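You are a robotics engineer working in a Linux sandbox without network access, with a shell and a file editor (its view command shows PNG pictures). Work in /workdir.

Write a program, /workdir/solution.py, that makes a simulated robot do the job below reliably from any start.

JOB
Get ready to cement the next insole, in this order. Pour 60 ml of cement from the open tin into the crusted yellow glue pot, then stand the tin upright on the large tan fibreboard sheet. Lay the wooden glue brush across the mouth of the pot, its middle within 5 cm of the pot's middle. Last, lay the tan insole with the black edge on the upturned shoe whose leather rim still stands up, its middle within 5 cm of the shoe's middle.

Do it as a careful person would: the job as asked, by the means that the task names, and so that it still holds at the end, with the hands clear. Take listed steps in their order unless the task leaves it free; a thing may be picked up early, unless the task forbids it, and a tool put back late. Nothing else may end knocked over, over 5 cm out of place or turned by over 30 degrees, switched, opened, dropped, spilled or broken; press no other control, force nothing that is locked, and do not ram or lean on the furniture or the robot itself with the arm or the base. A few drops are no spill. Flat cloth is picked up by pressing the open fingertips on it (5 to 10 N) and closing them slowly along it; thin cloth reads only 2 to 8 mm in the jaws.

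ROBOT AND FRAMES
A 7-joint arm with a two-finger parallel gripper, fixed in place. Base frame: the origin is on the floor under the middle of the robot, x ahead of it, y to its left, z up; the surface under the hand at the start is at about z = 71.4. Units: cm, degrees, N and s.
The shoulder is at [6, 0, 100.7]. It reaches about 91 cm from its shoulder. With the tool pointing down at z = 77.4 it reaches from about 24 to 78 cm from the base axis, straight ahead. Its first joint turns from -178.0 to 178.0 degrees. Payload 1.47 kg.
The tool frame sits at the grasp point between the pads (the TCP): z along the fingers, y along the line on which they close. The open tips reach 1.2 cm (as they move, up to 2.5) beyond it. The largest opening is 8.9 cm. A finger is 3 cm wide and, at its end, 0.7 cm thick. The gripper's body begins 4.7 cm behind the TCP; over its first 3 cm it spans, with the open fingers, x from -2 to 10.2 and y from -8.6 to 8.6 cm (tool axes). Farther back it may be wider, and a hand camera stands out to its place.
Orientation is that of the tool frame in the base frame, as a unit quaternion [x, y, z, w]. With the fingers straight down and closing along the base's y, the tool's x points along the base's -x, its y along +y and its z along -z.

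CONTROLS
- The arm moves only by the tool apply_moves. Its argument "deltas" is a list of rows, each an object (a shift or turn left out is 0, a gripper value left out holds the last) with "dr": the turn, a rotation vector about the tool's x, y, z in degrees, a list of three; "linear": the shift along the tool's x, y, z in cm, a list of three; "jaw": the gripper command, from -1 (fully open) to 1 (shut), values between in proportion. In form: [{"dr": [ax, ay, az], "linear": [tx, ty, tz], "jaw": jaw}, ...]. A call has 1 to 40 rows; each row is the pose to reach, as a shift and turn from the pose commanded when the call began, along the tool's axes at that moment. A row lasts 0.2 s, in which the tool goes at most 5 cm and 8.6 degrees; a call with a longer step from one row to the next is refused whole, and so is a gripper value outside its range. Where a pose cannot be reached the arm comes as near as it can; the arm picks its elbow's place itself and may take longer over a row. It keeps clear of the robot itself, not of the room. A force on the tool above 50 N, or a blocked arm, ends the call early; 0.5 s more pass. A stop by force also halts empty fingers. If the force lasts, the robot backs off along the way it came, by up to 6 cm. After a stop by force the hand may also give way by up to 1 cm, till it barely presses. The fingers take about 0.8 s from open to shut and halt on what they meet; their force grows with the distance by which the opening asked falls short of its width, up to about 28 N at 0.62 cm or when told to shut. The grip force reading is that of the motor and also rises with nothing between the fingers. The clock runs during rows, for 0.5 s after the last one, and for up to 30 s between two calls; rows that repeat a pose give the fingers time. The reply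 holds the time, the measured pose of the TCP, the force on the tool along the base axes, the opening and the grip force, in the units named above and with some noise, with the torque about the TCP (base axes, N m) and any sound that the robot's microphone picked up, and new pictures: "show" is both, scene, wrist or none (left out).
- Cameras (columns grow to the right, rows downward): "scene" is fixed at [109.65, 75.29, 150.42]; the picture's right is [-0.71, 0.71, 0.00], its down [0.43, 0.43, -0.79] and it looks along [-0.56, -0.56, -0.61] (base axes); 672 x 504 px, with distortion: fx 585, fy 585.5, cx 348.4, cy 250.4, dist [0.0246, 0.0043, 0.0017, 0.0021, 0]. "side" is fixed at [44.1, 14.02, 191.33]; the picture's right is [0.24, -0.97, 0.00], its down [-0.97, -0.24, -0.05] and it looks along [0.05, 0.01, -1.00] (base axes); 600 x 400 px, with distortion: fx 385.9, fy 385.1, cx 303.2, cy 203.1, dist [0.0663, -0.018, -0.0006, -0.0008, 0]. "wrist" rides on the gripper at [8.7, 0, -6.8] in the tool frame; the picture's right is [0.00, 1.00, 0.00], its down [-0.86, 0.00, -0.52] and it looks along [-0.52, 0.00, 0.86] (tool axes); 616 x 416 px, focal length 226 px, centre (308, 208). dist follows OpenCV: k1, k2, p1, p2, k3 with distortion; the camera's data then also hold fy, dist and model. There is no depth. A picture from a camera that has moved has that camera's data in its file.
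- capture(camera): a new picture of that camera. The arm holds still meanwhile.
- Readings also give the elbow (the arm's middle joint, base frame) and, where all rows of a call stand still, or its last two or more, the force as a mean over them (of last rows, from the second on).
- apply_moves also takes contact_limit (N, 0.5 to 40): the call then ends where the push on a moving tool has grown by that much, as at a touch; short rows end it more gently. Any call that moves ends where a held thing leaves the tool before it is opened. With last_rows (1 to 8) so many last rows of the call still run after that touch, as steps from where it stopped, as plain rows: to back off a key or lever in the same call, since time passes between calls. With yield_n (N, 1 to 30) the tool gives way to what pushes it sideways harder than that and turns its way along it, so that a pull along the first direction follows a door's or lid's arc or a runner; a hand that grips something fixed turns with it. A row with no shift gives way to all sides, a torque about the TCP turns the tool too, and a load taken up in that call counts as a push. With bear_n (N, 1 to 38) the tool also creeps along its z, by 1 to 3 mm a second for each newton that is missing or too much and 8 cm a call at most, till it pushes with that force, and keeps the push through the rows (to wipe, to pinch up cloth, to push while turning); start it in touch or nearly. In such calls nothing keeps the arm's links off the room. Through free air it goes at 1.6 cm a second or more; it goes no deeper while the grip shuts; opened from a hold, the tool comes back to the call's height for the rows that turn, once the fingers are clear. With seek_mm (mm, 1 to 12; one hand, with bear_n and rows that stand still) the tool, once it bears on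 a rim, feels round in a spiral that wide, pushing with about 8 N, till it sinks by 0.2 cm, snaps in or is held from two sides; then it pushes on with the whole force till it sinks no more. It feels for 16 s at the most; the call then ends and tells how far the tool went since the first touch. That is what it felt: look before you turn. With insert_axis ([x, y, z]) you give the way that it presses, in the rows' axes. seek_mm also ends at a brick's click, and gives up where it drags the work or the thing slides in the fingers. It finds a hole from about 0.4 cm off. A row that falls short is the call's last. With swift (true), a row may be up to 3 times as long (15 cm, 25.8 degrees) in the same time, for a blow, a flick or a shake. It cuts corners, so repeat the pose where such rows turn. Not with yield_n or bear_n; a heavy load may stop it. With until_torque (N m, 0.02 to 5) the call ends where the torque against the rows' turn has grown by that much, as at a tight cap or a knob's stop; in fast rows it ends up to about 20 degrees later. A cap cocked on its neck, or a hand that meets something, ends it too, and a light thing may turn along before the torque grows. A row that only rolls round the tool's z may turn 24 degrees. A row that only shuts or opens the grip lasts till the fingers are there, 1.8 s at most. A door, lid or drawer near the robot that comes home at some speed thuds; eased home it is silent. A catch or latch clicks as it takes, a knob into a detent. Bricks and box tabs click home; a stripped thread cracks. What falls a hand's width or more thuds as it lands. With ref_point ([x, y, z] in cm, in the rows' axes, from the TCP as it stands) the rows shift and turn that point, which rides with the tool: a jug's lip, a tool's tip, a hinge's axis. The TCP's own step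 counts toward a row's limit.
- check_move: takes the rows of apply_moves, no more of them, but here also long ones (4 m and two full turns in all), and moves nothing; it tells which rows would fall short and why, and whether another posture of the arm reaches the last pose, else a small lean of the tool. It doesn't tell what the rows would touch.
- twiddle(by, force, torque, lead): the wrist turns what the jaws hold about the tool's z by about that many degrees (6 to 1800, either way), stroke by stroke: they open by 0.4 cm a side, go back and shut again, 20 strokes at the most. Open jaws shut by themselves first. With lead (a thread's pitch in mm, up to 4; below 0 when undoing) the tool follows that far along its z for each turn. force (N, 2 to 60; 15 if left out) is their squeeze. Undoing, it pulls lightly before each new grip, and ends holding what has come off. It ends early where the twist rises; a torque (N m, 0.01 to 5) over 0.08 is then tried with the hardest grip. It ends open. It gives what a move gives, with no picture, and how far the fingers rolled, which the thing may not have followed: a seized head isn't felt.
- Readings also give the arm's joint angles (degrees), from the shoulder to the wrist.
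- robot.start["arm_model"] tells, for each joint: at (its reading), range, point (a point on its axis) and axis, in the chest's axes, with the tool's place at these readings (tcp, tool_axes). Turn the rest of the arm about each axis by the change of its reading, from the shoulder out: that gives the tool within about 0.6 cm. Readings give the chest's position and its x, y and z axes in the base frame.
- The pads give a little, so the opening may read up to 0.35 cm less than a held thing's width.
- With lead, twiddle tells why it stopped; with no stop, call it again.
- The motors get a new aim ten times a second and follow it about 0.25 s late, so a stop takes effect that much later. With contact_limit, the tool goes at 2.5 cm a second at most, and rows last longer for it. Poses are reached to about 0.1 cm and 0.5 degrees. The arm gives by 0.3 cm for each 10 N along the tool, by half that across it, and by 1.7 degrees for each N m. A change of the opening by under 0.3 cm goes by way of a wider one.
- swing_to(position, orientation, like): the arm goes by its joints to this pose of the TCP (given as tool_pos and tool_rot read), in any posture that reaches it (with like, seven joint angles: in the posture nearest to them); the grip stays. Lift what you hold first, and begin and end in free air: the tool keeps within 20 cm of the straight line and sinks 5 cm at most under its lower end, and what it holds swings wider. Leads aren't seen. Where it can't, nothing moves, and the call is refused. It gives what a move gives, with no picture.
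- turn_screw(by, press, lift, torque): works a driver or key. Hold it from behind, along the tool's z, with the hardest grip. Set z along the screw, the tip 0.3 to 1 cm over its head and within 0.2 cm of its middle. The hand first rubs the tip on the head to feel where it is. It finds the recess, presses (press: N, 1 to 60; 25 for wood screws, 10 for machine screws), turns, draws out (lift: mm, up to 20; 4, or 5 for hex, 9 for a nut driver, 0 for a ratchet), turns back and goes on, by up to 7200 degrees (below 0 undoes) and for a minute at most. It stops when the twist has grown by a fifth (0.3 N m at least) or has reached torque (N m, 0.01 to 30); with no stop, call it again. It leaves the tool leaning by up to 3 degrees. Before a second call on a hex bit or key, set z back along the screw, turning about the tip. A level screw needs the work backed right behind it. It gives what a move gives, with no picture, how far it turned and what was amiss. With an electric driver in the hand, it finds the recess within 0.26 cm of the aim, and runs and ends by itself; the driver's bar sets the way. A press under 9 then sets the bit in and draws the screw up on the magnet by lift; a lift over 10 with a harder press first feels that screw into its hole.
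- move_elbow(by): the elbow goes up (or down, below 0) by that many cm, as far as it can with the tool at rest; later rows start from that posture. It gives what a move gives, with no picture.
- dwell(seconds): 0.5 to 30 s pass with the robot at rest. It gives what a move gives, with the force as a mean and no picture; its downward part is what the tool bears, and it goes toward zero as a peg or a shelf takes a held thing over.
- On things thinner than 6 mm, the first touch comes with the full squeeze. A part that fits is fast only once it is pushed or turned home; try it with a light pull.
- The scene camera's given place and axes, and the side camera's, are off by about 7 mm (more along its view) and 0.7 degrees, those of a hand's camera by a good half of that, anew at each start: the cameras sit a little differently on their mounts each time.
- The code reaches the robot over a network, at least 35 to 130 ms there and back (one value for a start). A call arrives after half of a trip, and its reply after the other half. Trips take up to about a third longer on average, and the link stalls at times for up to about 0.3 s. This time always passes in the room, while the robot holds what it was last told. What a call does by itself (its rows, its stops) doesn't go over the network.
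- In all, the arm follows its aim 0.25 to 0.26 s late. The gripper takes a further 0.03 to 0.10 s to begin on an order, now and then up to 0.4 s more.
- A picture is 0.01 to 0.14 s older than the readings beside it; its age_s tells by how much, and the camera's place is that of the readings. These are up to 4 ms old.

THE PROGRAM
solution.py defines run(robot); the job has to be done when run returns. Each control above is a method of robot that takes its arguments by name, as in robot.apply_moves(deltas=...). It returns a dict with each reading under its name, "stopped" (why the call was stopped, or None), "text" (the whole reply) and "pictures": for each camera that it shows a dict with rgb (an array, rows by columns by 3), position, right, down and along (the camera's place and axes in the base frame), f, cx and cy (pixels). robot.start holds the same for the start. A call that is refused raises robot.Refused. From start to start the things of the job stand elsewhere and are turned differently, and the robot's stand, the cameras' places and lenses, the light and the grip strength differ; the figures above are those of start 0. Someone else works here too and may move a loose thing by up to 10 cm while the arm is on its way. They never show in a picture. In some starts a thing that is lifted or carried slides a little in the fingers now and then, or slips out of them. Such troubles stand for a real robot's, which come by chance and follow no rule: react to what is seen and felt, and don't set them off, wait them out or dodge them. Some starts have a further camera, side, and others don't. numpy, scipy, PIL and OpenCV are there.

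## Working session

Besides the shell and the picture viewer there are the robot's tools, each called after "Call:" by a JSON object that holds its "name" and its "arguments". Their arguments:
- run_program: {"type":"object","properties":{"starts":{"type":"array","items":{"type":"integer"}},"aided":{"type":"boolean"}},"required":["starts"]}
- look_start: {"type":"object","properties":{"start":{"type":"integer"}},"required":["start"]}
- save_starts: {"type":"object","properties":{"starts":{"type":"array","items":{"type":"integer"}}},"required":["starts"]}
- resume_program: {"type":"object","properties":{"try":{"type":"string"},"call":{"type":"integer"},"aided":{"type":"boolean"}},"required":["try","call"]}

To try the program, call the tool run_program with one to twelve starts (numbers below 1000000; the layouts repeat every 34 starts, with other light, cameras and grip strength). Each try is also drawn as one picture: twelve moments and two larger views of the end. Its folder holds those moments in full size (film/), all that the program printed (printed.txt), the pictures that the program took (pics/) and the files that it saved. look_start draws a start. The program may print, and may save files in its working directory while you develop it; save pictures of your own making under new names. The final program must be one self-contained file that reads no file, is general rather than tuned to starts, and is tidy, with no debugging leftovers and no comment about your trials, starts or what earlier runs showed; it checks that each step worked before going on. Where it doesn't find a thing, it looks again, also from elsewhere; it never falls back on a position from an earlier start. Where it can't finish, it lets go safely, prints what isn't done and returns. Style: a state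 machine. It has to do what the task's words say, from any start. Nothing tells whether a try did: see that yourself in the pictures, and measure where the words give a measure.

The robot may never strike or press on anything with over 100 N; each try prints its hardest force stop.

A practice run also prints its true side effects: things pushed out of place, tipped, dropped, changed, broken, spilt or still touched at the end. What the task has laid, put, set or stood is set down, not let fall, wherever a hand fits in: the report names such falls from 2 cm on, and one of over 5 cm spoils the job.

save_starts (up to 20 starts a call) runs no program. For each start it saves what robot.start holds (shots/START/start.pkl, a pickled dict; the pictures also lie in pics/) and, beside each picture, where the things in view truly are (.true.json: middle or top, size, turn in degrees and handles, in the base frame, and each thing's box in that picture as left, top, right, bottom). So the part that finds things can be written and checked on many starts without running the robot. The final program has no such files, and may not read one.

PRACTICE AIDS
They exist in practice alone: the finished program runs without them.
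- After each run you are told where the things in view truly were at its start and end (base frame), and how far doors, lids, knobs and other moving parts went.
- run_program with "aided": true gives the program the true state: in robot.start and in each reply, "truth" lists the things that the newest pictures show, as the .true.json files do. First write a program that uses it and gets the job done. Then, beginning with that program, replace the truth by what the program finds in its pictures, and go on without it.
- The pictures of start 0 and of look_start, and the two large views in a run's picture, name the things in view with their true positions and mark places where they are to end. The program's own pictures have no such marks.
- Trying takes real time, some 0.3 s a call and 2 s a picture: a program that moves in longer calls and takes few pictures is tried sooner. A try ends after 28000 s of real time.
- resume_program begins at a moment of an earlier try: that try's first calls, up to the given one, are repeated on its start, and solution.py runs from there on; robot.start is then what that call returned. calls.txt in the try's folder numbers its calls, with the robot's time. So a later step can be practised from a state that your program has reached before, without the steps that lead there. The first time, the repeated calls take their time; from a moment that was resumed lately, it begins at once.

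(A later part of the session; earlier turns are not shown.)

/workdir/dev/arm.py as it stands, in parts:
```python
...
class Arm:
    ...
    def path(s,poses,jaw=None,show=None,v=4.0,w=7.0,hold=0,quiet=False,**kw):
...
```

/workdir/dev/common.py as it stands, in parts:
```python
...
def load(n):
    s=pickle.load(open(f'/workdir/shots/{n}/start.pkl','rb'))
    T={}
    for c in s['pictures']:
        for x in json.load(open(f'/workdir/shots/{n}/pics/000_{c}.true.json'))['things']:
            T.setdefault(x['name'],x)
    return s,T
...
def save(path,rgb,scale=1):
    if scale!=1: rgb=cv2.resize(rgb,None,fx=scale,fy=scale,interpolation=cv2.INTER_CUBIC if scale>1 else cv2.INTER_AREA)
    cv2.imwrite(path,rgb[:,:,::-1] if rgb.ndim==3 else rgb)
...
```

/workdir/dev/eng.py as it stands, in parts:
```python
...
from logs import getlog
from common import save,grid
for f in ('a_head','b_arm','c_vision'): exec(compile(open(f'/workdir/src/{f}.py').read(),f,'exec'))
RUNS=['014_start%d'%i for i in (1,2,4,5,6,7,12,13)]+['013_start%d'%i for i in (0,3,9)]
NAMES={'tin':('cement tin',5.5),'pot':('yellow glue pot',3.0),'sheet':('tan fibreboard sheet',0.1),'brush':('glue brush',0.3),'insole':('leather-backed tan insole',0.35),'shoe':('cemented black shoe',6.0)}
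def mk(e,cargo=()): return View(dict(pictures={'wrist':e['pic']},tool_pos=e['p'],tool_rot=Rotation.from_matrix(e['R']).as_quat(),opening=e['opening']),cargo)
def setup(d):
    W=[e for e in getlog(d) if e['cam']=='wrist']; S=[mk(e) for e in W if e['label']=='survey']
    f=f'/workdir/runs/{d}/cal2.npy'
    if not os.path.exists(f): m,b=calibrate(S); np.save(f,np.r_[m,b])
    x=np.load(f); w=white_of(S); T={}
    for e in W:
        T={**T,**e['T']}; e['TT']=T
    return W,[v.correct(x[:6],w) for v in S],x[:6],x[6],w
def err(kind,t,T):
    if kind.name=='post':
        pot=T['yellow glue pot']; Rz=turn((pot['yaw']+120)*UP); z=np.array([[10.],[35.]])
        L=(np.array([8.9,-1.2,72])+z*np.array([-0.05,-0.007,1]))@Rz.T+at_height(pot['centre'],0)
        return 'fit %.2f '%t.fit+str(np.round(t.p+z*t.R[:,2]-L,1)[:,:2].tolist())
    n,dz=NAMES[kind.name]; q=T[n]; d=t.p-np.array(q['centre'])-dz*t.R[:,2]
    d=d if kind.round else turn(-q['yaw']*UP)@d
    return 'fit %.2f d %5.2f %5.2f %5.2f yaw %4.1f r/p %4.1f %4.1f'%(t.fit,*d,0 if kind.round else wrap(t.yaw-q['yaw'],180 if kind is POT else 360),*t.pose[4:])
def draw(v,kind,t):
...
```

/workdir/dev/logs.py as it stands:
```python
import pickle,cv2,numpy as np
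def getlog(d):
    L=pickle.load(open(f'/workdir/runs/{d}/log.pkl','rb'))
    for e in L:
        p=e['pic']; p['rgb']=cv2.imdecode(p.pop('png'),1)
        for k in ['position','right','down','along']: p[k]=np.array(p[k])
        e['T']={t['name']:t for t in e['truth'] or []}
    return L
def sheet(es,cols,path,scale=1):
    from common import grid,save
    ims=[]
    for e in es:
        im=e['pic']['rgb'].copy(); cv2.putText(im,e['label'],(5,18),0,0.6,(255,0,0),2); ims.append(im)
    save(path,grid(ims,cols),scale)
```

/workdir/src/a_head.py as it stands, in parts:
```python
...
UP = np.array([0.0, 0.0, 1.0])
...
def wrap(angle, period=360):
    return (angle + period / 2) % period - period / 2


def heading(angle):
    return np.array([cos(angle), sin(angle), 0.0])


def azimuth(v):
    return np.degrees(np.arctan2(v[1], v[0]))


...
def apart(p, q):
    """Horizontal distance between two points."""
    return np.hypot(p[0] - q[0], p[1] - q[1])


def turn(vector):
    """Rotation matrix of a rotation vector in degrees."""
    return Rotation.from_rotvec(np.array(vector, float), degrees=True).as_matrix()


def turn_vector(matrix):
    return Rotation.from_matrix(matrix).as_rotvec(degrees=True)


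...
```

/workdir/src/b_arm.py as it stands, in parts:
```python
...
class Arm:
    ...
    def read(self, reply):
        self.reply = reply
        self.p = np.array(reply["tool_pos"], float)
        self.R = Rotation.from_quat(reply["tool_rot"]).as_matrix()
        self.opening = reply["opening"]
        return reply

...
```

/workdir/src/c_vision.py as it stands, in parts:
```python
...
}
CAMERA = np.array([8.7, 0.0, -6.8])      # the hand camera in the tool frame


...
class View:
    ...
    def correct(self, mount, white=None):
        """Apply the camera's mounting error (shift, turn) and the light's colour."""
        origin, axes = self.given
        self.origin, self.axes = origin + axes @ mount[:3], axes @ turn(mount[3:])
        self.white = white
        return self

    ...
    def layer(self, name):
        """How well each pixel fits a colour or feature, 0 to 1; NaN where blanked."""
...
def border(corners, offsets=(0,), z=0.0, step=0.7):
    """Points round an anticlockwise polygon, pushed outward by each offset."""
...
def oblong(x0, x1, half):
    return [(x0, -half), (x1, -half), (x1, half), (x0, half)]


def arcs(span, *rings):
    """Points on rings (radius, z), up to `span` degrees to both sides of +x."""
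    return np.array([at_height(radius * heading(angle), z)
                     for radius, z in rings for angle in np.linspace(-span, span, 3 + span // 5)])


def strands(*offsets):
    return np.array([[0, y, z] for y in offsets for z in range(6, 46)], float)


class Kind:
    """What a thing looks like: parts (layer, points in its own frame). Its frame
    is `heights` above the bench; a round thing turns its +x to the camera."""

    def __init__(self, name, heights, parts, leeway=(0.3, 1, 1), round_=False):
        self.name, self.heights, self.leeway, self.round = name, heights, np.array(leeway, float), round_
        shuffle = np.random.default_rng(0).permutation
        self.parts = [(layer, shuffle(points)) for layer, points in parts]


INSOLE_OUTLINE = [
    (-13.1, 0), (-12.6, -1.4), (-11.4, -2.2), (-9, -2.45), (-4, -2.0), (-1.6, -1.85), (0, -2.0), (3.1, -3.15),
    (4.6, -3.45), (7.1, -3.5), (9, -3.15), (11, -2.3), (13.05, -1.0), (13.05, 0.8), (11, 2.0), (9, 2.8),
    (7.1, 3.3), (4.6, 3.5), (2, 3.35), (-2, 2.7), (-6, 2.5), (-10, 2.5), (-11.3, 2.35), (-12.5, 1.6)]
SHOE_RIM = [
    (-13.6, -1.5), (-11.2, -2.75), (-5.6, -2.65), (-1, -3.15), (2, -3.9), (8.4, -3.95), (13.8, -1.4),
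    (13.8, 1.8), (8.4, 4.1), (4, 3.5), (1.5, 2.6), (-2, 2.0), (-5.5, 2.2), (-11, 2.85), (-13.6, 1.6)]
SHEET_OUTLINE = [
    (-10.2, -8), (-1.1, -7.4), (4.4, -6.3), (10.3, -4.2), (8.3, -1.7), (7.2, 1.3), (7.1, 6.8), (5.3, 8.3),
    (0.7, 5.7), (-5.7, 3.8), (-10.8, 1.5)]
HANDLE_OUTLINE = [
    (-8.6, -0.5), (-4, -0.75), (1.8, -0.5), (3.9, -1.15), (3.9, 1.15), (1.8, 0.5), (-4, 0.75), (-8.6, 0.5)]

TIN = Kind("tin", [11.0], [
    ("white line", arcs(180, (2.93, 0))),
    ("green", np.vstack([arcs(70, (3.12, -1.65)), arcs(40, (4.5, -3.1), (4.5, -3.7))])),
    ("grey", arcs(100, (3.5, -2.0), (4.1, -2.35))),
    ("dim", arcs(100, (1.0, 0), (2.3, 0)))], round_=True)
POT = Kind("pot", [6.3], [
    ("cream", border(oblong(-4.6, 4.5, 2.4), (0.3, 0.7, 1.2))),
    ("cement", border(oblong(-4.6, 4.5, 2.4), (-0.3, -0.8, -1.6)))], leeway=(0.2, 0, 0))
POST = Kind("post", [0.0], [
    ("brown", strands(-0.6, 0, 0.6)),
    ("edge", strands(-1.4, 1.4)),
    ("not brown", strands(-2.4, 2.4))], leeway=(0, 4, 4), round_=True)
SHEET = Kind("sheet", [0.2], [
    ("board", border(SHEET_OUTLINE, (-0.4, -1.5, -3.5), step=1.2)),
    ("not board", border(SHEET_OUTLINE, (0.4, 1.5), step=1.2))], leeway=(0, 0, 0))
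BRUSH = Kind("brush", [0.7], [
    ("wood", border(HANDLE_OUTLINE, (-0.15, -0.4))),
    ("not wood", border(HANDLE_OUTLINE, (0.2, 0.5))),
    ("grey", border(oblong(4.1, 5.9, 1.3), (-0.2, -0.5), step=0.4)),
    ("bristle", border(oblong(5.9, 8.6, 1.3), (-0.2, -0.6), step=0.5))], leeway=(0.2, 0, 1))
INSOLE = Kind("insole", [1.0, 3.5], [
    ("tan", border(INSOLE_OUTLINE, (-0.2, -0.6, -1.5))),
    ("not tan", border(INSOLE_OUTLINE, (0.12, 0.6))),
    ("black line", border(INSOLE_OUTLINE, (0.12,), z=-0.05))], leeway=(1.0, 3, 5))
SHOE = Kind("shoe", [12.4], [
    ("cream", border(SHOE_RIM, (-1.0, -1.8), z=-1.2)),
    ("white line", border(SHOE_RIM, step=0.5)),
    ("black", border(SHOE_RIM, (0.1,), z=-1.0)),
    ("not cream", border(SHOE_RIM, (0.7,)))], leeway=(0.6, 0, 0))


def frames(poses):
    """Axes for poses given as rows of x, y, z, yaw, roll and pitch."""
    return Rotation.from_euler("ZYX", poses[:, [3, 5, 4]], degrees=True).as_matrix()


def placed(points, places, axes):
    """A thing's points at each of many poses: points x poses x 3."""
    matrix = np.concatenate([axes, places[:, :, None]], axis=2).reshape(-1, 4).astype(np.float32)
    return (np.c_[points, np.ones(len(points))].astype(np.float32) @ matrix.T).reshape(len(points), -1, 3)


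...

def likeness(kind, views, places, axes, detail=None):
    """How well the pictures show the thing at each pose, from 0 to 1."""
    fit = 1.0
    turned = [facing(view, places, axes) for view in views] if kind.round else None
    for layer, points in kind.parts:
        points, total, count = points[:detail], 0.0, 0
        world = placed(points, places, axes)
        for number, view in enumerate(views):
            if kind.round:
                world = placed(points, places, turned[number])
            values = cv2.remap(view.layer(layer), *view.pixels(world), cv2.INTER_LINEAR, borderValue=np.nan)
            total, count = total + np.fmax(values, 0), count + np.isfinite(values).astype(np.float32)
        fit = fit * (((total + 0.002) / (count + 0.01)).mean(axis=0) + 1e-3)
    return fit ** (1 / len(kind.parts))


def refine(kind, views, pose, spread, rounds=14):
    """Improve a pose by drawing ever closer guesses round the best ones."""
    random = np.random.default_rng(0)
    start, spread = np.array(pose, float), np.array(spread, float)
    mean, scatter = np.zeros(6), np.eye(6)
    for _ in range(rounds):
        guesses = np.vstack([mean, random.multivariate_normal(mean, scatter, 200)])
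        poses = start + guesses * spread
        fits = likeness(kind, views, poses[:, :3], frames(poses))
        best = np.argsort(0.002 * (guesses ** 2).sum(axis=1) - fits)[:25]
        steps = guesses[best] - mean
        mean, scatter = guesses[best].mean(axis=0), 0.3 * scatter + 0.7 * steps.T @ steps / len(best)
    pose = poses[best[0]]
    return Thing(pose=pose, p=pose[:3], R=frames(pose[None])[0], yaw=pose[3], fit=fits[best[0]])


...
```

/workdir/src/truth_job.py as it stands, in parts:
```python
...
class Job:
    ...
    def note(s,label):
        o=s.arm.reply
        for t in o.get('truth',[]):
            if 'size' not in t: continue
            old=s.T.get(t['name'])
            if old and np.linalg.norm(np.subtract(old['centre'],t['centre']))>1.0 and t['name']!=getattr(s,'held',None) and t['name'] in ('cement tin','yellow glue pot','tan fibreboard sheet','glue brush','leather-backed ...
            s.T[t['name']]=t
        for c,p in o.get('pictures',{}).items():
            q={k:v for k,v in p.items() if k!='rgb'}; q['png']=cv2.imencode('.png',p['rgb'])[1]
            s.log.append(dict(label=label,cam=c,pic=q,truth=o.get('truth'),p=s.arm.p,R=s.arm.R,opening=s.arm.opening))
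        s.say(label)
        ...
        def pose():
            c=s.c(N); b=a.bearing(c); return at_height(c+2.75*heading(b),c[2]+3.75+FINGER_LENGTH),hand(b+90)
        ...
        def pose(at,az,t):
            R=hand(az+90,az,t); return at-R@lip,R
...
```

View /workdir/out/s1.png

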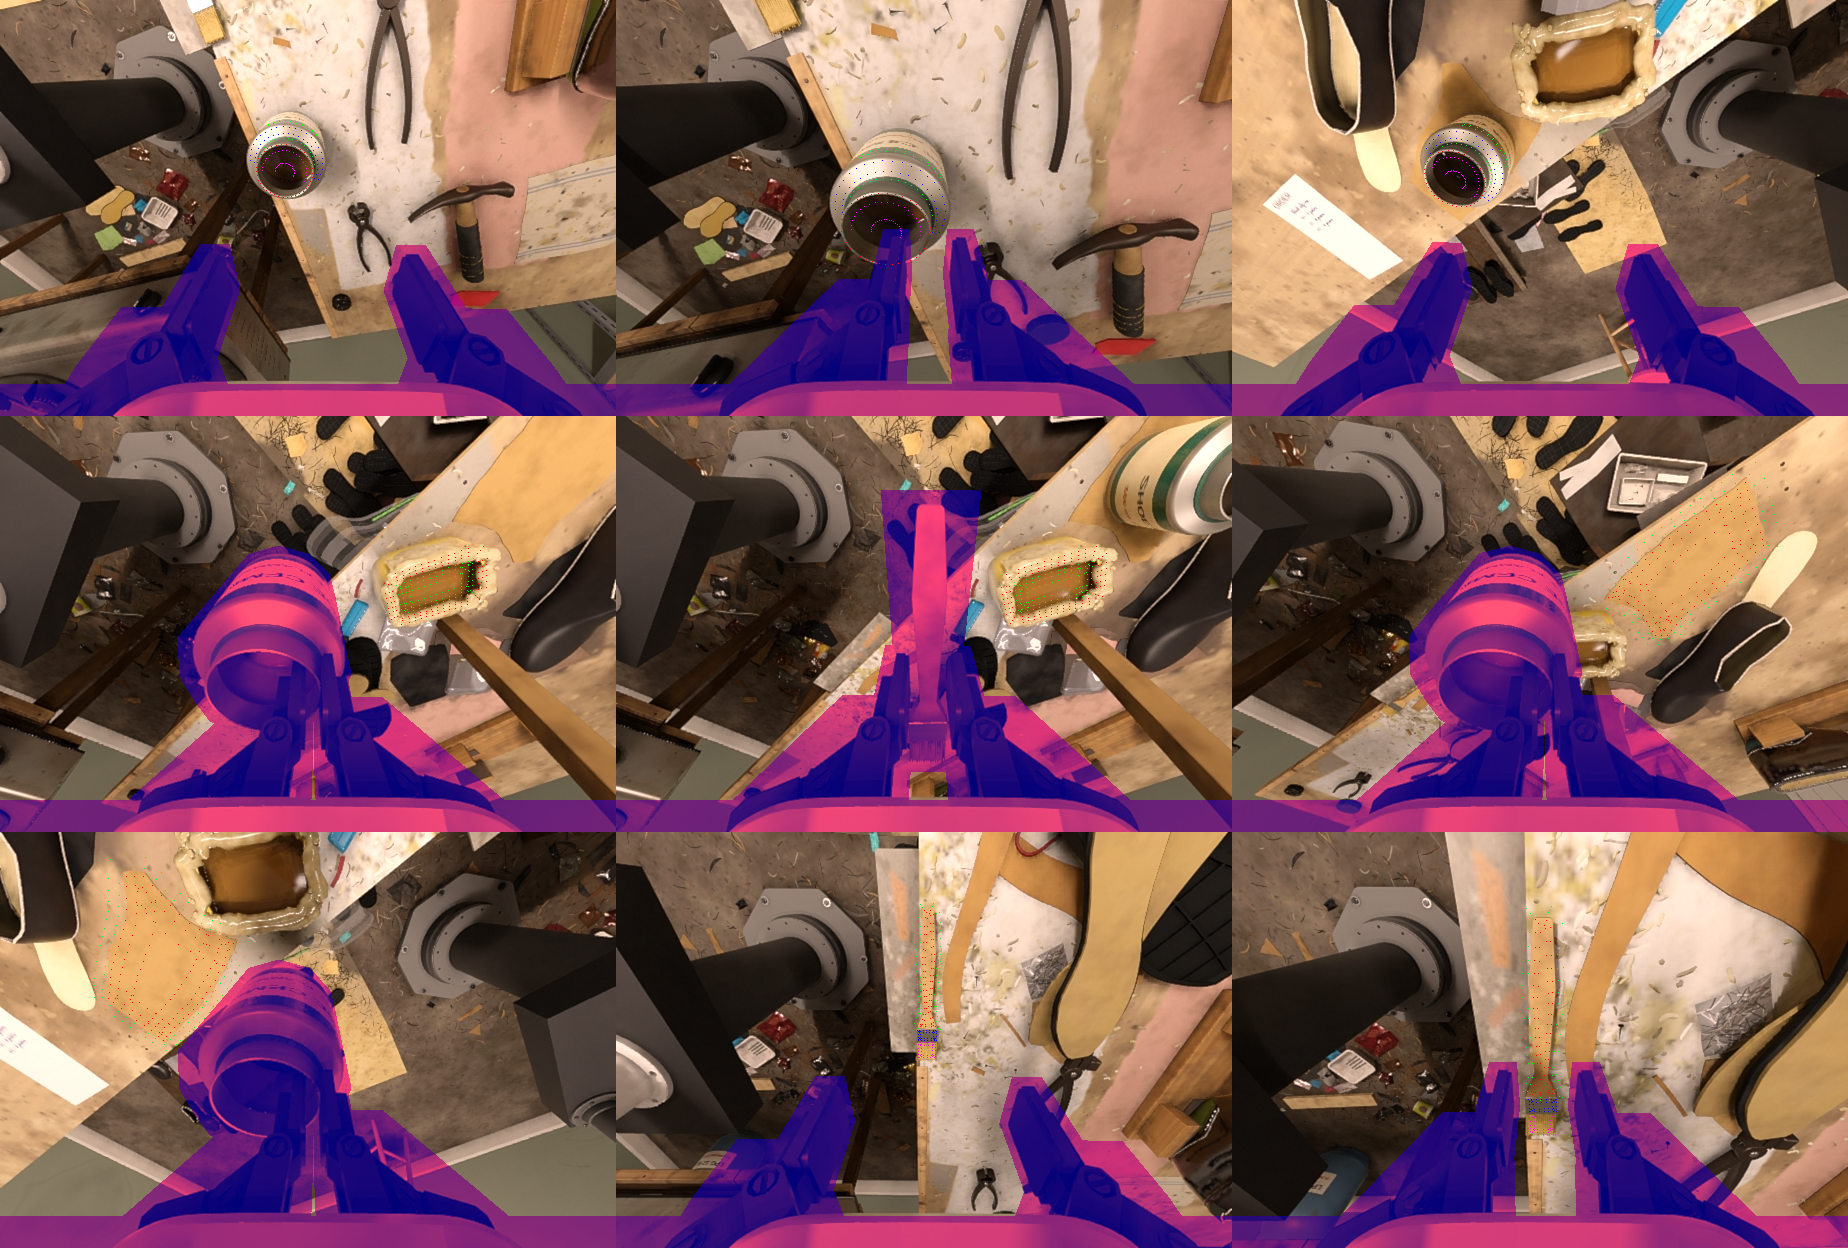

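```bash
cd /workdir && time python3 /tmp/b.py 10 11 12 13 14 15 && cat > /tmp/c.py <<'E'
exec(open('dev/eng.py').read())
for d in RUNS[:8]:
    W,S,m,b,w=setup(d); print(d)
    for k,labs,p0,R0,sp in ((TIN,['tin held','station','over','tip 81.5','over sheet'],[0,-2.7,.7],np.diag([1,-1,-1.]),[.4,.2,.6,0,3,3]),(BRUSH,['brush up','over pot'],[0,0,2.05],np.diag([-1,1,-1.]),[.7,.1,.3,1,0,3]),(INSOLE,['insole up','shoe again'],[-2.9,-.5,1.55],turn([0,0,176])@np.diag([1,-1,-1.]),[.5,.2,.4,2,3,3])):
        row=[]
        for l in labs:
            es=[e for e in W if e['label']==l]
            if not es: continue
            e=es[0]; v=mk(e).correct(m,w); q=e['TT'][NAMES[k.name][0]]
            y,p,r=Rotation.from_matrix(e['R']@R0).as_euler('ZYX',degrees=True)
            t=refine(k,[v],[*(e['p']+e['R']@p0),y,r,p],sp if l not in('over','tip 81.5') else [.5,.5,.5,3,3,3],rounds=20)
            c=t.p-NAMES[k.name][1]*t.R[:,2]
            row.append('%.2f %s %s'%(t.fit,np.round(e['R'].T@(c-q['centre']),1).tolist(),np.round(turn_vector(e['R'].T@t.R@R0.T)[:2]).astype(int).tolist()))
        print('  ',k.name,' | '.join(row))
E
python3 /tmp/c.py
```

```text
10 brush [('brush laid', 0)]
   1 fit 0.78 d -0.01  0.06 -0.18 yaw  0.2 r/p  0.0  0.1
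   2 fit 0.79 d  0.07  0.03 -0.15 yaw  0.1 r/p  0.0  0.2
   4 fit 0.86 d -0.07 -0.07 -0.05 yaw  0.4 r/p  0.0  0.7
   5 fit 0.78 d  0.00 -0.01 -0.14 yaw  0.7 r/p  0.0 -0.3
   6 fit 0.87 d  0.01  0.12 -0.21 yaw -0.4 r/p  0.0  0.2
   7 fit 0.75 d -0.13 -0.09 -0.07 yaw  0.4 r/p  0.0  0.3
   13 fit 0.77 d -0.03  0.06 -0.18 yaw  0.2 r/p  0.0 -0.2
11 insole [('insole far', 0), ('insole mid', 0), ('insole near', 0)]
   1 fit 0.65 d  0.05 -0.01  0.09 yaw  0.3 r/p -1.8  5.9
   2 fit 0.68 d  0.06  0.01  0.13 yaw  0.1 r/p  0.3  5.9
   4 fit 0.69 d  0.07 -0.05  0.11 yaw  0.0 r/p -0.3  6.2
   5 fit 0.63 d  0.18 -0.03  0.09 yaw  0.2 r/p  0.7  5.8
   6 fit 0.66 d -0.00  0.00  0.16 yaw  0.2 r/p -0.3  5.9
   7 fit 0.66 d  0.01 -0.07  0.06 yaw  0.3 r/p -0.3  5.9
   13 fit 0.62 d  0.03 -0.07  0.19 yaw  0.4 r/p  0.5  5.8
12 insole [('insole near', 0)]
   1 fit 0.65 d  0.04 -0.01  0.07 yaw  0.4 r/p -1.8  5.8
   2 fit 0.68 d  0.04  0.01  0.06 yaw  0.1 r/p  1.4  5.7
   4 fit 0.69 d  0.15 -0.01 -0.07 yaw  0.1 r/p  0.1  5.9
   5 fit 0.62 d  0.35 -0.05  0.00 yaw  0.0 r/p  3.7  6.0
   6 fit 0.63 d  0.14  0.04  0.02 yaw  0.3 r/p -1.3  5.9
   7 fit 0.63 d  0.01 -0.08  0.02 yaw  0.3 r/p  1.7  6.1
   13 fit 0.63 d  0.05 -0.06  0.06 yaw  0.4 r/p -1.2  6.0
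13 shoe [('shoe', 0), ('shoe', 1)]
   1 fit 0.59 d -0.09  0.14  0.34 yaw  0.3 r/p  0.0  0.0
   2 fit 0.60 d -0.20  0.17  0.36 yaw  0.1 r/p  0.0  0.0
   4 fit 0.57 d -0.17  0.20  0.25 yaw  0.1 r/p  0.0  0.0
   5 fit 0.61 d -0.16  0.13  0.37 yaw  0.3 r/p  0.0  0.0
   6 fit 0.58 d -0.09  0.11  0.24 yaw  0.3 r/p  0.0  0.0
   7 fit 0.56 d -0.04  0.25  0.40 yaw  0.2 r/p  0.0  0.0
   13 fit 0.54 d -0.16  0.14  0.39 yaw  0.2 r/p  0.0  0.0
14 shoe [('shoe again', 0)]
   1 fit 0.63 d  0.32 -0.05 -0.05 yaw -0.1 r/p  0.0  0.0
   2 fit 0.63 d  0.32 -0.08 -0.10 yaw -0.1 r/p  0.0  0.0
   4 fit 0.60 d  0.57 -0.18 -0.34 yaw -0.1 r/p  0.0  0.0
   5 fit 0.63 d  0.13  0.04 -0.02 yaw -0.0 r/p  0.0  0.0
   6 fit 0.61 d -0.03  0.26  0.26 yaw -0.4 r/p  0.0  0.0
   7 fit 0.61 d  0.06  0.29  0.21 yaw -0.4 r/p  0.0  0.0
   13 fit 0.59 d  0.54 -0.32 -0.35 yaw  0.1 r/p  0.0  0.0
15 insole [('insole laid', 0)]
   1 fit 0.77 d  0.02  0.05  0.17 yaw -0.2 r/p  1.2 -2.1
   2 fit 0.77 d -0.18 -0.02  0.21 yaw  0.6 r/p  8.3 -3.8
   4 fit 0.75 d  0.17  0.24  0.25 yaw -1.2 r/p  0.8  0.9
   5 fit 0.72 d  0.11  0.16  0.28 yaw -0.4 r/p -1.8  0.4
   6 fit 0.70 d  0.16  0.06  0.30 yaw -0.9 r/p -1.8  0.2
   7 fit 0.73 d  0.30  0.30  0.49 yaw -0.5 r/p  4.7 -3.5
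   13 fit 0.72 d  0.08  0.21  0.33 yaw  0.1 r/p  3.4 -2.1
014_start1
   tin 0.58 [-0.1, -0.2, 0.2] [4, 1] | 0.56 [-0.1, -0.1, 0.0] [3, 1] | 0.44 [-0.4, 0.4, -0.1] [-1, -4] | 0.44 [-0.3, 0.2, 0.7] [-2, 1] | 0.51 [-0.2, -0.3, 0.2] [3, 0]
   brush 0.65 [0.1, -0.1, -0.1] [0, 1] | 0.60 [0.0, 0.1, 0.1] [0, -3]
   insole 0.49 [0.1, 0.1, 0.2] [-1, 1] | 0.49 [0.0, 0.1, 0.1] [1, 1]
014_start2
   tin 0.54 [-0.2, -0.1, 0.2] [1, 0] | 0.57 [-0.1, -0.2, 0.2] [3, 0] | 0.44 [-0.3, 0.4, -0.0] [-1, -2] | 0.44 [-0.5, 0.6, 0.8] [-4, -1] | 0.49 [-0.1, -0.4, 0.3] [5, 1]
   brush 0.65 [-0.1, 0.0, 0.1] [0, -1] | 0.55 [0.2, 0.1, -0.0] [0, -3]
   insole 0.49 [0.1, 0.2, 0.3] [-3, 3] | 0.49 [0.1, 0.1, 0.4] [-3, 3]
014_start4
   tin 0.57 [0.0, -0.2, 0.1] [3, 0] | 0.57 [-0.1, -0.3, 0.2] [4, 0] | 0.43 [-0.3, 0.4, -0.2] [0, -4] | 0.44 [-0.2, 0.1, 0.9] [0, 1] | 0.50 [-0.1, -0.2, 0.1] [3, 1]
   brush 0.63 [0.1, -0.1, 0.1] [0, -1] | 0.57 [0.1, -0.0, 0.1] [0, -2]
   insole 0.49 [0.1, 0.1, 0.2] [1, 1] | 0.50 [-0.0, 0.1, 0.1] [0, 1]
014_start5
   tin 0.56 [-0.2, -0.1, 0.0] [2, 0] | 0.56 [-0.0, -0.1, 0.0] [3, 0] | 0.43 [0.0, 0.1, 0.6] [1, 3] | 0.46 [-0.4, 0.2, 0.6] [0, 0] | 0.51 [-0.1, -0.1, 0.1] [2, 0]
   brush 0.65 [-0.0, 0.2, -0.0] [0, 0] | 0.57 [0.0, -0.0, 0.2] [0, -2]
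   insole 0.46 [-0.0, 0.1, 0.2] [-4, 2] | 0.49 [0.0, 0.0, -0.0] [0, 3]
014_start6
   tin 0.59 [-0.1, -0.2, 0.1] [3, 1] | 0.57 [-0.1, -0.3, 0.1] [3, 1] | 0.41 [-0.3, 0.2, -0.1] [1, -2] | 0.41 [-0.4, 0.4, 0.4] [-1, -1] | 0.47 [-0.0, -0.1, 0.0] [2, 0]
   brush 0.57 [-0.0, 0.1, -0.1] [0, 1] | 0.45 [0.7, 0.2, -0.3] [0, -2]
   insole 0.44 [0.0, 0.1, 0.2] [-5, 2] | 0.49 [-0.0, -0.1, -0.1] [-4, 6]
014_start7
   tin 0.53 [-0.1, -0.1, 0.1] [1, 1] | 0.53 [-0.2, -0.3, 0.1] [3, 0] | 0.40 [-0.3, 0.3, -0.0] [0, 0] | 0.40 [-0.5, 0.4, 0.7] [-2, 0] | 0.46 [-0.2, -0.2, 0.1] [2, 0]
   brush 0.56 [-0.0, 0.1, 0.1] [0, -1] | 0.48 [-0.1, 0.0, 0.3] [0, -3]
   insole 0.48 [0.1, 0.0, 0.1] [-1, 1] | 0.52 [-0.0, 0.0, -0.1] [0, 3]
014_start12
   tin 0.57 [-0.1, -0.5, 0.3] [4, 1] | 0.57 [-0.2, -0.5, 0.2] [4, 1] | 0.41 [-0.1, 0.2, 0.5] [-2, 1] | 0.45 [-0.4, 0.4, 0.7] [-3, -1] | 0.46 [-0.1, 0.1, -0.2] [0, -1]
   brush 
   insole 
014_start13
   tin 0.52 [-0.1, -0.1, 0.1] [1, -1] | 0.53 [-0.2, -0.3, 0.2] [2, 0] | 0.42 [0.0, 0.0, 0.6] [1, 3] | 0.44 [-0.4, 0.3, 0.8] [-1, 0] | 0.45 [-0.1, -0.1, 0.1] [2, -1]
   brush 0.49 [-0.0, -0.1, 0.2] [0, -2] | 0.49 [-0.1, 0.0, 0.3] [0, -2]
   insole 0.47 [0.0, 0.1, 0.0] [0, 1] | 0.46 [0.1, 0.2, 0.1] [1, 1]
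real	0m31.737s
user	0m49.559s
sys	0m0.530s
```

```bash
cd /workdir && for d in runs/01[0-4]*; do echo $d $(cat $d/log.txt $d/printed.txt 2>/dev/null | grep -E "^ml|tip [0-9]|^w0" | sed -E 's/^ *[0-9]+ (tip [0-9.]+).*/\1/' | cut -c1-12 | tr '\n' ' '); done; ls runs/014_start1 | head -20; cat > /tmp/a.py <<'E'
import sys; sys.path.insert(0,'dev')
from common import *
o=[]
for n in list(range(38))+[43,46]:
    s,T=load(n); c=s['pictures']['scene']; p=np.array(c['position']); d=np.array(c['along']); m=p+d*(75-p[2])/d[2]
    az=lambda v:np.degrees(np.arctan2(v[1],v[0]-6))
    o.append([az(T[k]['centre'])-az(m) if k in T else np.nan for k in ('cement tin','cemented black shoe','yellow glue pot','tan fibreboard sheet')])
print(np.nanmin(o,0).round(),np.nanmedian(o,0).round(),np.nanmax(o,0).round())
E
python3 /tmp/a.py
```

```text
runs/010_start0 w0 -2.594999
runs/011_start0 w0 -2.594999
runs/012_start0
runs/012_start3
runs/013_start0 w0 2.64 tip 76.0 ml 23 tip 80.2 ml 39 tip 82.5 ml 57
runs/013_start3 w0 2.62 tip 76.0 ml 11 tip 81.0 ml 40 tip 83.2 ml 68
runs/013_start9 w0 2.61 tip 76.0 ml 15 tip 80.9 ml 40 tip 83.1 ml 61
runs/014_start1 w0 2.6 tip 81.5 ml 45
runs/014_start10
runs/014_start12 w0 2.59 tip 81.5 ml 40
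runs/014_start13 w0 2.68 tip 81.5 ml 50
runs/014_start15
runs/014_start2 w0 2.65 tip 81.5 ml 62
runs/014_start4 w0 2.6 tip 81.5 ml 36
runs/014_start5 w0 2.66 tip 81.5 ml 58
runs/014_start6 w0 2.7 tip 81.5 ml 56
runs/014_start7 w0 2.63 tip 81.5 ml 48
cal.npy
cal2.npy
calls.txt
film
film.png
log.pkl
log.txt
pics
printed.txt
solution.py
[-73. -42.   5.  12.] [-35. -19.  26.  34.] [-24. -10.  38.  48.]
```

```bash
cd /workdir && grep -E "^ +[0-9]+ " runs/014_start12/log.txt | cut -c1-62; cat > /tmp/a.py <<'E'
import sys; sys.path.insert(0,'dev')
from common import *
from scipy.spatial.transform import Rotation as R
def fk(m,q):
    p=np.array(m['tcp'],float); 
    for k in range(6,-1,-1):
        M=R.from_rotvec(np.array(m['axis'][k])/np.linalg.norm(m['axis'][k])*(q[k]-m['at'][k]),degrees=True).as_matrix(); o=np.array(m['point'][k]); p=M@(p-o)+o
    return p
rows=[]
for n in range(34):
    s,T=load(n); m=s['arm_model']; q0=np.array(s['joint angles']); p=fk(m,q0); b=np.degrees(np.arctan2(p[1],p[0]-6)); r0=np.hypot(p[0]-6,p[1])
    from scipy.optimize import least_squares
    x=least_squares(lambda x:fk(m,[b,x[0],0,x[1],0,180-x[1]+x[0]*-1 if 0 else 180-x[1]-x[0],0])-p,[-20,120]).x; q1=np.array([b,x[0],0,x[1],0,180-x[1]-x[0],0])
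    P=np.array([fk(m,q0+(q1-q0)*t) for t in np.linspace(0,1,21)]); 
    sh=T.get('cemented black shoe'); sh=np.hypot(sh['centre'][0]-6,sh['centre'][1]) if sh else 0
    rows.append('%d: dev %.0f dr %.0f shoe r %.0f'%(n,np.linalg.norm(P-p,axis=1).max(),np.hypot(P[:,0]-6,P[:,1]).max()-r0,sh))
print(' | '.join(rows)); print(q1)
E
python3 /tmp/a.py
```

```text
    0 start        [93, -26, -56, 102, -21, 92, -141] 8.9 0.1 
    8 survey       [32, -46, -12, 159, -21, 22, 15] 8.9 0.1 
   10 survey       [30, -48, -27, 147, -32, 50, -25] 8.9 0.0 
   14 survey       [6, -41, -16, 155, -26, 21, 39] 8.9 0.1 
   17 survey       [-16, -43, -22, 158, -43, 15, 31] 8.9 0.0 
   20 survey       [-25, -46, -15, 147, -17, 54, 69] 8.9 0.1 
   23 survey       [-27, -48, -31, 148, -40, 44, 30] 8.9 0.1 
   28 tin far      [63, -34, -108, 94, -33, 76, -68] 8.9 0.1 
   32 tin near     [78, -28, -134, 105, -24, 58, -74] 2.54 0.1
   38 tin held     [80, -30, -136, 106, -26, 54, -73] 0.84 21.
   41 tin up       [76, -22, -130, 98, -18, 69, -78] 0.84 22.1
   50 pot view     [109, -19, -110, 108, -20, 66, -74] 0.78 21
   53 station      [140, -39, -121, 83, -33, 77, -71] 0.78 21.
   60 tilted       [168, -8, -166, 142, 4, -35, -94] 0.78 21.8
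   64 beside       [121, -47, -135, 113, -60, -23, -82] 0.78 2
   68 over         [129, -50, -148, 103, -74, -29, -67] 0.78 2
   88 tip 81.5     [130, -61, -151, 104, -61, -50, -87] 0.78 2
  114 poured       [129, -50, -148, 102, -75, -29, -66] 0.78 2
  124 upright      [156, -37, -142, 75, -22, 75, -78] 0.78 21.
  133 spun         [151, -31, -139, 83, -21, 73, 103] 0.78 22.
  137 over sheet   [160, -54, -141, 60, -33, 71, 104] 0.78 22.
  141 down         [165, -65, -143, 47, -35, 72, 102] 0.78 22.
  147 released     [166, -62, -141, 43, -35, 78, 101] 4.77 0.1
  149 tin stood    [153, -44, -135, 69, -32, 74, 106] 8.89 0.2
  162 brush far    [64, -47, -89, 120, -51, 71, -47] 8.89 0.1 
  165 brush near   [92, -27, -130, 127, -32, 40, -61] 3.6 0.1 
  174 trouble      [93, -28, -131, 127, -34, 39, -60] 0.03 17.
0: dev 1 dr 0 shoe r 74 | 1: dev 5 dr 0 shoe r 74 | 2: dev 4 dr 0 shoe r 74 | 3: dev 0 dr 0 shoe r 79 | 4: dev 0 dr 0 shoe r 79 | 5: dev 0 dr 0 shoe r 79 | 6: dev 0 dr 0 shoe r 79 | 7: dev 1 dr 0 shoe r 79 | 8: dev 0 dr 0 shoe r 79 | 9: dev 0 dr 0 shoe r 77 | 10: dev 6 dr 0 shoe r 74 | 11: dev 7 dr 0 shoe r 74 | 12: dev 3 dr 0 shoe r 86 | 13: dev 0 dr 0 shoe r 77 | 14: dev 5 dr 0 shoe r 74 | 15: dev 7 dr 0 shoe r 79 | 16: dev 6 dr 0 shoe r 74 | 17: dev 0 dr 0 shoe r 79 | 18: dev 0 dr 0 shoe r 79 | 19: dev 0 dr 0 shoe r 79 | 20: dev 3 dr 0 shoe r 79 | 21: dev 8 dr 0 shoe r 79 | 22: dev 4 dr 0 shoe r 74 | 23: dev 0 dr 0 shoe r 79 | 24: dev 0 dr 0 shoe r 74 | 25: dev 0 dr 0 shoe r 79 | 26: dev 0 dr 0 shoe r 79 | 27: dev 7 dr 0 shoe r 79 | 28: dev 0 dr 0 shoe r 79 | 29: dev 0 dr 0 shoe r 74 | 30: dev 0 dr 0 shoe r 74 | 31: dev 0 dr 0 shoe r 79 | 32: dev 0 dr 0 shoe r 74 | 33: dev 0 dr 0 shoe r 77
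[ 68.71301526  -2.68801112   0.         104.91937443   0.
  77.7686367    0.        ]
```

```bash
cd /workdir && python3 - <<'E'
s=open('src/c_vision.py').read()
a=s.index('class Kind:'); b=s.index('INSOLE_OUTLINE = [')
s=s[:a]+'''class Kind:
    """What a thing looks like, in a frame of its own that lies in its top.

    parts:   (layer, points) that a picture should show
    heights: where that frame may be above the bench
    leeway:  how far its height, roll and pitch may differ from that and from level
    least:   the likeness from which on it counts as seen
    hull:    points that enclose it, for things that are carried
    round_:  it has no front, so its +x is taken to face the camera
    """

    def __init__(self, name, parts, heights, leeway, least, hull=None, round_=False):
        shuffle = np.random.default_rng(0).permutation
        self.name, self.parts = name, [(layer, shuffle(points)) for layer, points in parts]
        self.heights, self.least, self.hull, self.round = heights, least, hull, round_
        self.spread = np.array([0.7, 0.7, *leeway, 0 if round_ else 5])


'''+s[b:]
a=s.index('TIN = Kind('); b=s.index('def placed(')
s=s[:a]+'''TIN = Kind("tin", [
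    ("white line", arcs(180, (2.93, 0))),
    ("green", np.vstack([arcs(70, (3.12, -1.65)), arcs(40, (4.5, -3.1), (4.5, -3.7))])),
    ("grey", arcs(100, (3.5, -2.0), (4.1, -2.35))),
    ("dim", arcs(100, (1.0, 0), (2.3, 0)))],
    heights=[11.0], leeway=(0.3, 1, 1), least=0.33, round_=True,
    hull=arcs(180, (3.1, 0), (4.6, -2.5), (4.6, -5), (4.6, -8), (4.6, -11)))
POT = Kind("pot", [
    ("cream", border(oblong(-4.6, 4.5, 2.4), (0.3, 0.7, 1.2))),
    ("cement", border(oblong(-4.6, 4.5, 2.4), (-0.3, -0.8, -1.6)))],
    heights=[6.3], leeway=(0.1, 0, 0), least=0.5)
POST = Kind("post", [
    ("brown", strands(-0.6, 0, 0.6)),
    ("edge", strands(-1.4, 1.4)),
    ("not brown", strands(-2.4, 2.4))],
    heights=[0.0], leeway=(0, 4, 4), least=0.5, round_=True)
SHEET = Kind("sheet", [
    ("board", border(SHEET_OUTLINE, (-0.4, -1.5, -3.5), step=1.2)),
    ("not board", border(SHEET_OUTLINE, (0.4, 1.5), step=1.2))],
    heights=[0.2], leeway=(0, 0, 0), least=0.68)
BRUSH = Kind("brush", [
    ("wood", border(HANDLE_OUTLINE, (-0.15, -0.4))),
    ("not wood", border(HANDLE_OUTLINE, (0.2, 0.5))),
    ("grey", border(oblong(4.1, 5.9, 1.3), (-0.2, -0.5), step=0.4)),
    ("bristle", border(oblong(5.9, 8.6, 1.3), (-0.2, -0.6), step=0.5))],
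    heights=[0.65], leeway=(0.3, 0, 1), least=0.55, hull=border(oblong(-8.8, 8.8, 1.3)))
INSOLE = Kind("insole", [
    ("tan", border(INSOLE_OUTLINE, (-0.2, -0.6, -1.5))),
    ("not tan", border(INSOLE_OUTLINE, (0.12, 0.6))),
    ("black line", border(INSOLE_OUTLINE, (0.12,), z=-0.05))],
    heights=[1.0, 3.5], leeway=(1.0, 3, 5), least=0.52, hull=border(INSOLE_OUTLINE, (0.4,)))
SHOE = Kind("shoe", [
    ("cream", border(SHOE_RIM, (-1.0, -1.8), z=-1.3)),
    ("white line", border(SHOE_RIM, step=0.5)),
    ("black", border(SHOE_RIM, (0.1,), z=-1.2)),
    ("not cream", border(SHOE_RIM, (0.7,)))],
    heights=[12.4], leeway=(0.3, 0, 0), least=0.45)


'''+s[b:]
a=s.index('def refine(')
s=s[:a]+'''def refine(kind, views, p, R, spread, rounds=14):
    """Improve a pose by drawing ever closer guesses round the best ones."""
    random = np.random.default_rng(0)
    mean, scatter = np.zeros(6), np.eye(6)
    for _ in range(rounds):
        guesses = np.vstack([mean, random.multivariate_normal(mean, scatter, 200)])
        places, axes = p + (guesses * spread)[:, :3] @ R.T, R @ turn((guesses * spread)[:, 3:])
        fits = likeness(kind, views, places, axes)
        best = np.argsort(0.002 * (guesses ** 2).sum(axis=1) - fits)[:25]
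        steps = guesses[best] - mean
        mean, scatter = guesses[best].mean(axis=0), 0.3 * scatter + 0.7 * steps.T @ steps / len(best)
    first = best[0]
    return Thing(p=places[first], R=axes[first], yaw=azimuth(axes[first, :, 0]), fit=fits[first])


def search(kind, views, places):
    """The best match of a thing at any of the places, turned any way."""
    yaws = np.arange(0, 1 if kind.round else 360, 10)
    axes = turn(yaws[:, None] * UP)
    spots, turns = np.indices((len(places), len(yaws))).reshape(2, -1)
    for detail, keep in ((4, 40000), (12, 2000), (None, 2000)):
        fits = [likeness(kind, views, places[spots[i:i + 8000]], axes[turns[i:i + 8000]], detail)
                for i in range(0, len(spots), 8000)]
        best = np.argsort(-np.concatenate(fits))[:keep]
        spots, turns = spots[best], turns[best]
    found = []
    while len(spots) and len(found) < 6:
        p, yaw = places[spots[0]], yaws[turns[0]]
        found.append(refine(kind, views, p, axes[turns[0]], kind.spread, rounds=6))
        others = apart(places[spots].T, p) + np.abs(wrap(yaws[turns] - yaw)) / 10 > 3
        spots, turns = spots[others], turns[others]
    best = max(found, key=lambda thing: thing.fit)
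    return refine(kind, views, best.p, best.R, kind.spread / 2)


def grid(centre, reach, heights):
    """Places 1 cm apart, up to `reach` from a centre, at each of the heights."""
    offsets = np.mgrid[-reach:reach + 1, -reach:reach + 1].reshape(2, -1).T
    level = centre[:2] + offsets[np.hypot(*offsets.T) <= reach]
    return np.vstack([np.c_[level, np.full(len(level), z)] for z in heights])
'''
s=s.replace('CAMERA = np.array([8.7, 0.0, -6.8])      # the hand camera in the tool frame\n','')
open('src/c_vision.py','w').write(s)
s=open('dev/eng.py').read()
s=s.replace('from common import save,grid','from common import save,grid as tile').replace("*t.pose[4:])","*Rotation.from_matrix(t.R).as_euler('ZYX',degrees=True)[[2,1]])")
open('dev/eng.py','w').write(s)
E
cat > /tmp/b.py <<'E'
exec(open('dev/eng.py').read())
HOLD={'t':(TIN,[0,-2.7,.7],np.diag([1,-1,-1.])),'b':(BRUSH,[0,0,2.05],np.diag([-1,1,-1.])),'i':(INSOLE,[-2.9,-.5,1.55],turn([0,0,176])@np.diag([1,-1,-1.]))}
def cargo(c):
    if not c: return []
    k,p,R=HOLD[c]; return [k.hull@R.T+p]
cases=[(TIN,'tin far',0,''),(TIN,'tin near',0,''),(POT,'pot view',0,'t'),(POT,'station',0,'t'),(POT,'beside',0,'t'),(POT,'over',0,'t'),(POT,'spun',0,'t'),(POT,'over pot',0,'b'),(POT,'station',1,'b'),(POT,'brush laid',0,''),(SHEET,'spun',0,'t'),(SHEET,'over sheet',0,'t'),(SHEET,'tin stood',0,''),
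(BRUSH,'brush far',0,''),(BRUSH,'brush near',0,''),(INSOLE,'insole mid',0,''),(INSOLE,'insole near',0,''),(SHOE,'shoe',0,''),(SHOE,'shoe again',0,'i'),(SHOE,'over shoe',0,'i'),(SHOE,'insole laid',0,'')]
sel=[int(a) for a in sys.argv[1:]] or range(len(cases)); out={i:[] for i in sel}; ims=[]
for d in RUNS[:6]+RUNS[7:8]:
    W,S,m,b,w=setup(d)
    for i in sel:
        k,l,n,c=cases[i]; e=[e for e in W if e['label']==l][n]
        V=[mk(e,cargo(c)).correct(m,w)]; q=e['TT'][NAMES[k.name][0]]; c=np.array(q['centre'])+NAMES[k.name][1]*UP
        G=grid(c+[.3,.4,0],13,[b+h for h in k.heights]); t=search(k,V,G); f=search(k,V,G[apart(G.T,c)>5])
        out[i].append((t.fit,apart(t.p,c),abs(t.p[2]-c[2]),f.fit if apart(f.p,c)>2.5 else 0))
for i in sel: o=np.array(out[i]); print(i,cases[i][0].name,cases[i][1],'fit %.2f-%.2f'%(o[:,0].min(),o[:,0].max()),'err',np.round(o[:,1],1),'dz %.2f false %.2f'%(o[:,2].max(),o[:,3].max()))
E
time python3 /tmp/b.py
```

```text
0 tin tin far fit 0.55-0.65 err [0.  0.1 0.  0.  0.  0.  0.1] dz 0.11 false 0.31
1 tin tin near fit 0.60-0.67 err [0.1 0.1 0.  0.1 0.1 0.1 0.1] dz 0.08 false 0.32
2 pot pot view fit 0.67-0.77 err [0.1 0.1 0.1 0.1 0.2 0.1 0.2] dz 0.12 false 0.00
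3 pot station fit 0.38-0.46 err [1.  3.  0.3 1.3 0.7 3.1 0.2] dz 0.09 false 0.42
4 pot beside fit 0.46-0.55 err [0.3 0.4 0.6 0.1 0.6 0.3 0.3] dz 0.13 false 0.46
5 pot over fit 0.48-0.55 err [0.5 0.3 1.3 0.9 0.9 0.2 0.3] dz 0.22 false 0.49
6 pot spun fit 0.51-0.61 err [0.1 0.1 0.4 0.3 0.3 0.6 0.3] dz 0.18 false 0.40
7 pot over pot fit 0.33-0.36 err [0.4 0.3 0.6 0.7 0.8 0.2 0.1] dz 0.09 false 0.31
8 pot station fit 0.32-0.39 err [0.6 2.9 2.8 1.1 0.1 0.4 3. ] dz 0.11 false 0.39
9 pot brush laid fit 0.57-0.69 err [0.1 0.1 0.1 0.  0.2 0.2 0.1] dz 0.10 false 0.40
10 sheet spun fit 0.82-0.94 err [0.1 0.3 0.2 0.3 0.2 0.1 0.3] dz 0.12 false 0.00
11 sheet over sheet fit 0.44-0.49 err [3.1 2.6 2.5 3.4 4.8 4.8 2.6] dz 0.12 false 0.49
12 sheet tin stood fit 0.49-0.57 err [0.1 0.3 0.2 0.5 0.2 0.2 0.1] dz 0.12 false 0.53
13 brush brush far fit 0.86-0.89 err [0.1 0.1 0.1 0.1 0.1 0.1 0.1] dz 0.32 false 0.58
14 brush brush near fit 0.63-0.81 err [0.1 0.1 0.1 0.1 0.  0.  0. ] dz 0.09 false 0.53
15 insole insole mid fit 0.64-0.70 err [0.1 0.1 0.1 0.1 0.2 0.2 0.2] dz 0.51 false 0.55
16 insole insole near fit 0.62-0.69 err [0.1 0.1 0.  0.  0.4 0.4 0.1] dz 0.12 false 0.53
17 shoe shoe fit 0.52-0.59 err [0.1 0.2 0.2 0.1 0.2 0.2 0.2] dz 0.33 false 0.43
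18 shoe shoe again fit 0.59-0.63 err [0.4 0.3 0.7 0.1 0.4 0.2 0.6] dz 0.43 false 0.49
19 shoe over shoe fit 0.24-0.26 err [ 8.9 13.3 12.2  2.1  4.9  2.3  3.3] dz 0.22 false 0.26
20 shoe insole laid fit 0.24-0.28 err [10.4 10.4  2.5  2.8 12.4  8.6 10.5] dz 0.29 false 0.28
real	1m44.317s
user	2m30.460s
sys	0m1.288s
```

```bash
cd /workdir && python3 - <<'E'
s=open('src/c_vision.py').read()
s=s.replace('''def likeness(kind, views, places, axes, detail=None):
    """How well the pictures show the thing at each pose, from 0 to 1."""''','''def likeness(kind, views, places, axes, detail=None, doubt=0.01):
    """How well the pictures show the thing at each pose, from 0 to 1. Points that
    no picture shows count against it, or not at all if `doubt` is 0."""''')
s=s.replace('''        fit = fit * (((total + 0.002) / (count + 0.01)).mean(axis=0) + 1e-3)''','''        if doubt:
            fit = fit * ((total + 0.2 * doubt) / (count + doubt)).mean(axis=0)
        else:
            fit = fit * (total.sum(axis=0) + 1) / (count.sum(axis=0) + 1)''')
open('src/c_vision.py','w').write(s)
E
cat > /tmp/c.py <<'E'
exec(open('/tmp/b.py').read().split('cases=')[0])
cases=[(POT,'beside',0,'t'),(POT,'over',0,'t'),(POT,'over pot',0,'b'),(SHEET,'over sheet',0,'t'),(SHOE,'over shoe',0,'i'),(SHEET,'tin stood',0,''),(POT,'brush laid',0,'')]
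out={i:[] for i in range(len(cases))}; rng=np.random.default_rng(0); plain=[]
for d in RUNS[:6]+RUNS[7:8]:
    W,S,m,b,w=setup(d)
    for i,(k,l,n,c) in enumerate(cases):
        e=[e for e in W if e['label']==l][n]
        V=[mk(e,cargo(c)).correct(m,w)]; q=e['TT'][NAMES[k.name][0]]; c=np.array(q['centre'])+NAMES[k.name][1]*UP; R=turn(q['yaw']*UP)
        f=lambda c:likeness(k,V,c+rng.normal(0,.2,(40,3)),np.repeat(R[None],40,0),doubt=0).max()
        out[i].append([f(c)]+[[f(c+r*heading(a)) for a in range(0,360,30)] for r in (1.5,3,5,9)])
    e=[e for e in W if e['label']=='insole laid'][0]; V=[mk(e).correct(m,w)]; t=search(INSOLE,V,grid(np.array(e['TT']['plain tan insole']['centre']),8,[b+1,b+3.5])); plain.append(round(t.fit,2))
for i,c in enumerate(cases):
    o=out[i]; print(c[0].name,c[1],'true %.2f-%.2f'%(min(x[0] for x in o),max(x[0] for x in o)),*['%s'%np.round(np.percentile([x[j] for x in o],[50,90,100]),2) for j in (1,2,3,4)])
print('plain',plain)
E
time python3 /tmp/c.py
```

```text
pot beside true 0.50-0.59 [0.45 0.52 0.57] [0.32 0.5  0.62] [0.19 0.43 0.65] [0.17 0.43 0.79]
pot over true 0.57-0.65 [0.51 0.62 0.67] [0.31 0.57 0.67] [0.22 0.47 0.65] [0.17 0.59 0.98]
pot over pot true 0.53-0.61 [0.46 0.56 0.65] [0.24 0.52 0.6 ] [0.17 0.51 1.  ] [0.12 1.   1.  ]
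sheet over sheet true 0.60-0.72 [0.56 0.66 0.75] [0.45 0.61 0.78] [0.38 0.6  0.79] [0.4  0.65 1.  ]
shoe over shoe true 0.96-1.00 [1. 1. 1.] [0.53 1.   1.  ] [0.33 1.   1.  ] [0.18 1.   1.  ]
sheet tin stood true 0.50-0.58 [0.49 0.53 0.55] [0.41 0.47 0.51] [0.34 0.4  0.47] [0.29 0.41 0.49]
pot brush laid true 0.57-0.69 [0.49 0.54 0.56] [0.26 0.36 0.4 ] [0.16 0.32 0.38] [0.09 0.21 0.25]
plain [np.float32(0.58), np.float32(0.62), np.float32(0.62), np.float32(0.55), np.float32(0.57), np.float32(0.58), np.float32(0.56)]
real	0m12.227s
user	0m14.940s
sys	0m0.489s
```

```bash
cd /workdir && cat > /tmp/c.py <<'E'
exec(open('/tmp/b.py').read().split('cases=')[0])
k=INSOLE; ims=[]; rows={}
extra=[('black',border(INSOLE_OUTLINE,(0.12,),z=-0.05)),('dim',border(INSOLE_OUTLINE,(0.12,),z=-0.05))]
for d in RUNS[:6]+RUNS[7:8]:
    W,S,m,b,w=setup(d)
    for l,n,c in (('insole laid','plain tan insole',''),('over shoe','plain tan insole','i'),('insole mid','plain tan insole',''),('insole laid',0,''),('insole mid',0,''),('insole near',0,''),('survey',0,'')):
        e=[e for e in W if e['label']==l][-1]; V=S if l=='survey' else [mk(e,cargo(c)).correct(m,w)]; q=e['TT'][n or 'leather-backed tan insole']
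        t=refine(k,V,np.array(q['centre'])+.2*UP,turn(q['yaw']*UP)@turn([0,q['tilt']*0.7,0]),k.spread)
        rows.setdefault((l,n),[]).append([t.fit]+[likeness(Kind('',[p],0,(0,0,0),0),V,t.p[None],t.R[None])[0] for p in k.parts+extra])
        if d==RUNS[1] and l=='insole laid' and n: ims+=[draw(V[0],k,t),(np.nan_to_num(V[0].layer('black line'))*255).astype(np.uint8)]
for r,v in rows.items(): print(r,np.round(np.min(v,0),2),np.round(np.max(v,0),2))
save('out/s1.png',tile(ims,2),1.3)
E
time python3 /tmp/c.py
```

```text
('insole laid', 'plain tan insole') [0.55 0.73 0.77 0.27 0.22 0.49] [0.62 0.84 0.9  0.36 0.35 0.68]
('over shoe', 'plain tan insole') [0.37 0.44 0.46 0.25 0.19 0.28] [0.41 0.54 0.52 0.26 0.25 0.33]
('insole mid', 'plain tan insole') [0.45 0.72 0.52 0.18 0.3  0.47] [0.48 0.81 0.67 0.25 0.36 0.6 ]
('insole laid', 0) [0.7  0.7  0.79 0.59 0.33 0.8 ] [0.78 0.83 0.87 0.71 0.61 0.94]
('insole mid', 0) [0.64 0.78 0.71 0.41 0.32 0.74] [0.7  0.87 0.77 0.53 0.46 0.86]
('insole near', 0) [0.62 0.77 0.72 0.41 0.32 0.66] [0.69 0.84 0.78 0.51 0.5  0.81]
('survey', 0) [0.56 0.76 0.62 0.33 0.17 0.62] [0.63 0.88 0.67 0.45 0.3  0.7 ]
real	0m18.163s
user	0m27.559s
sys	0m0.557s
```

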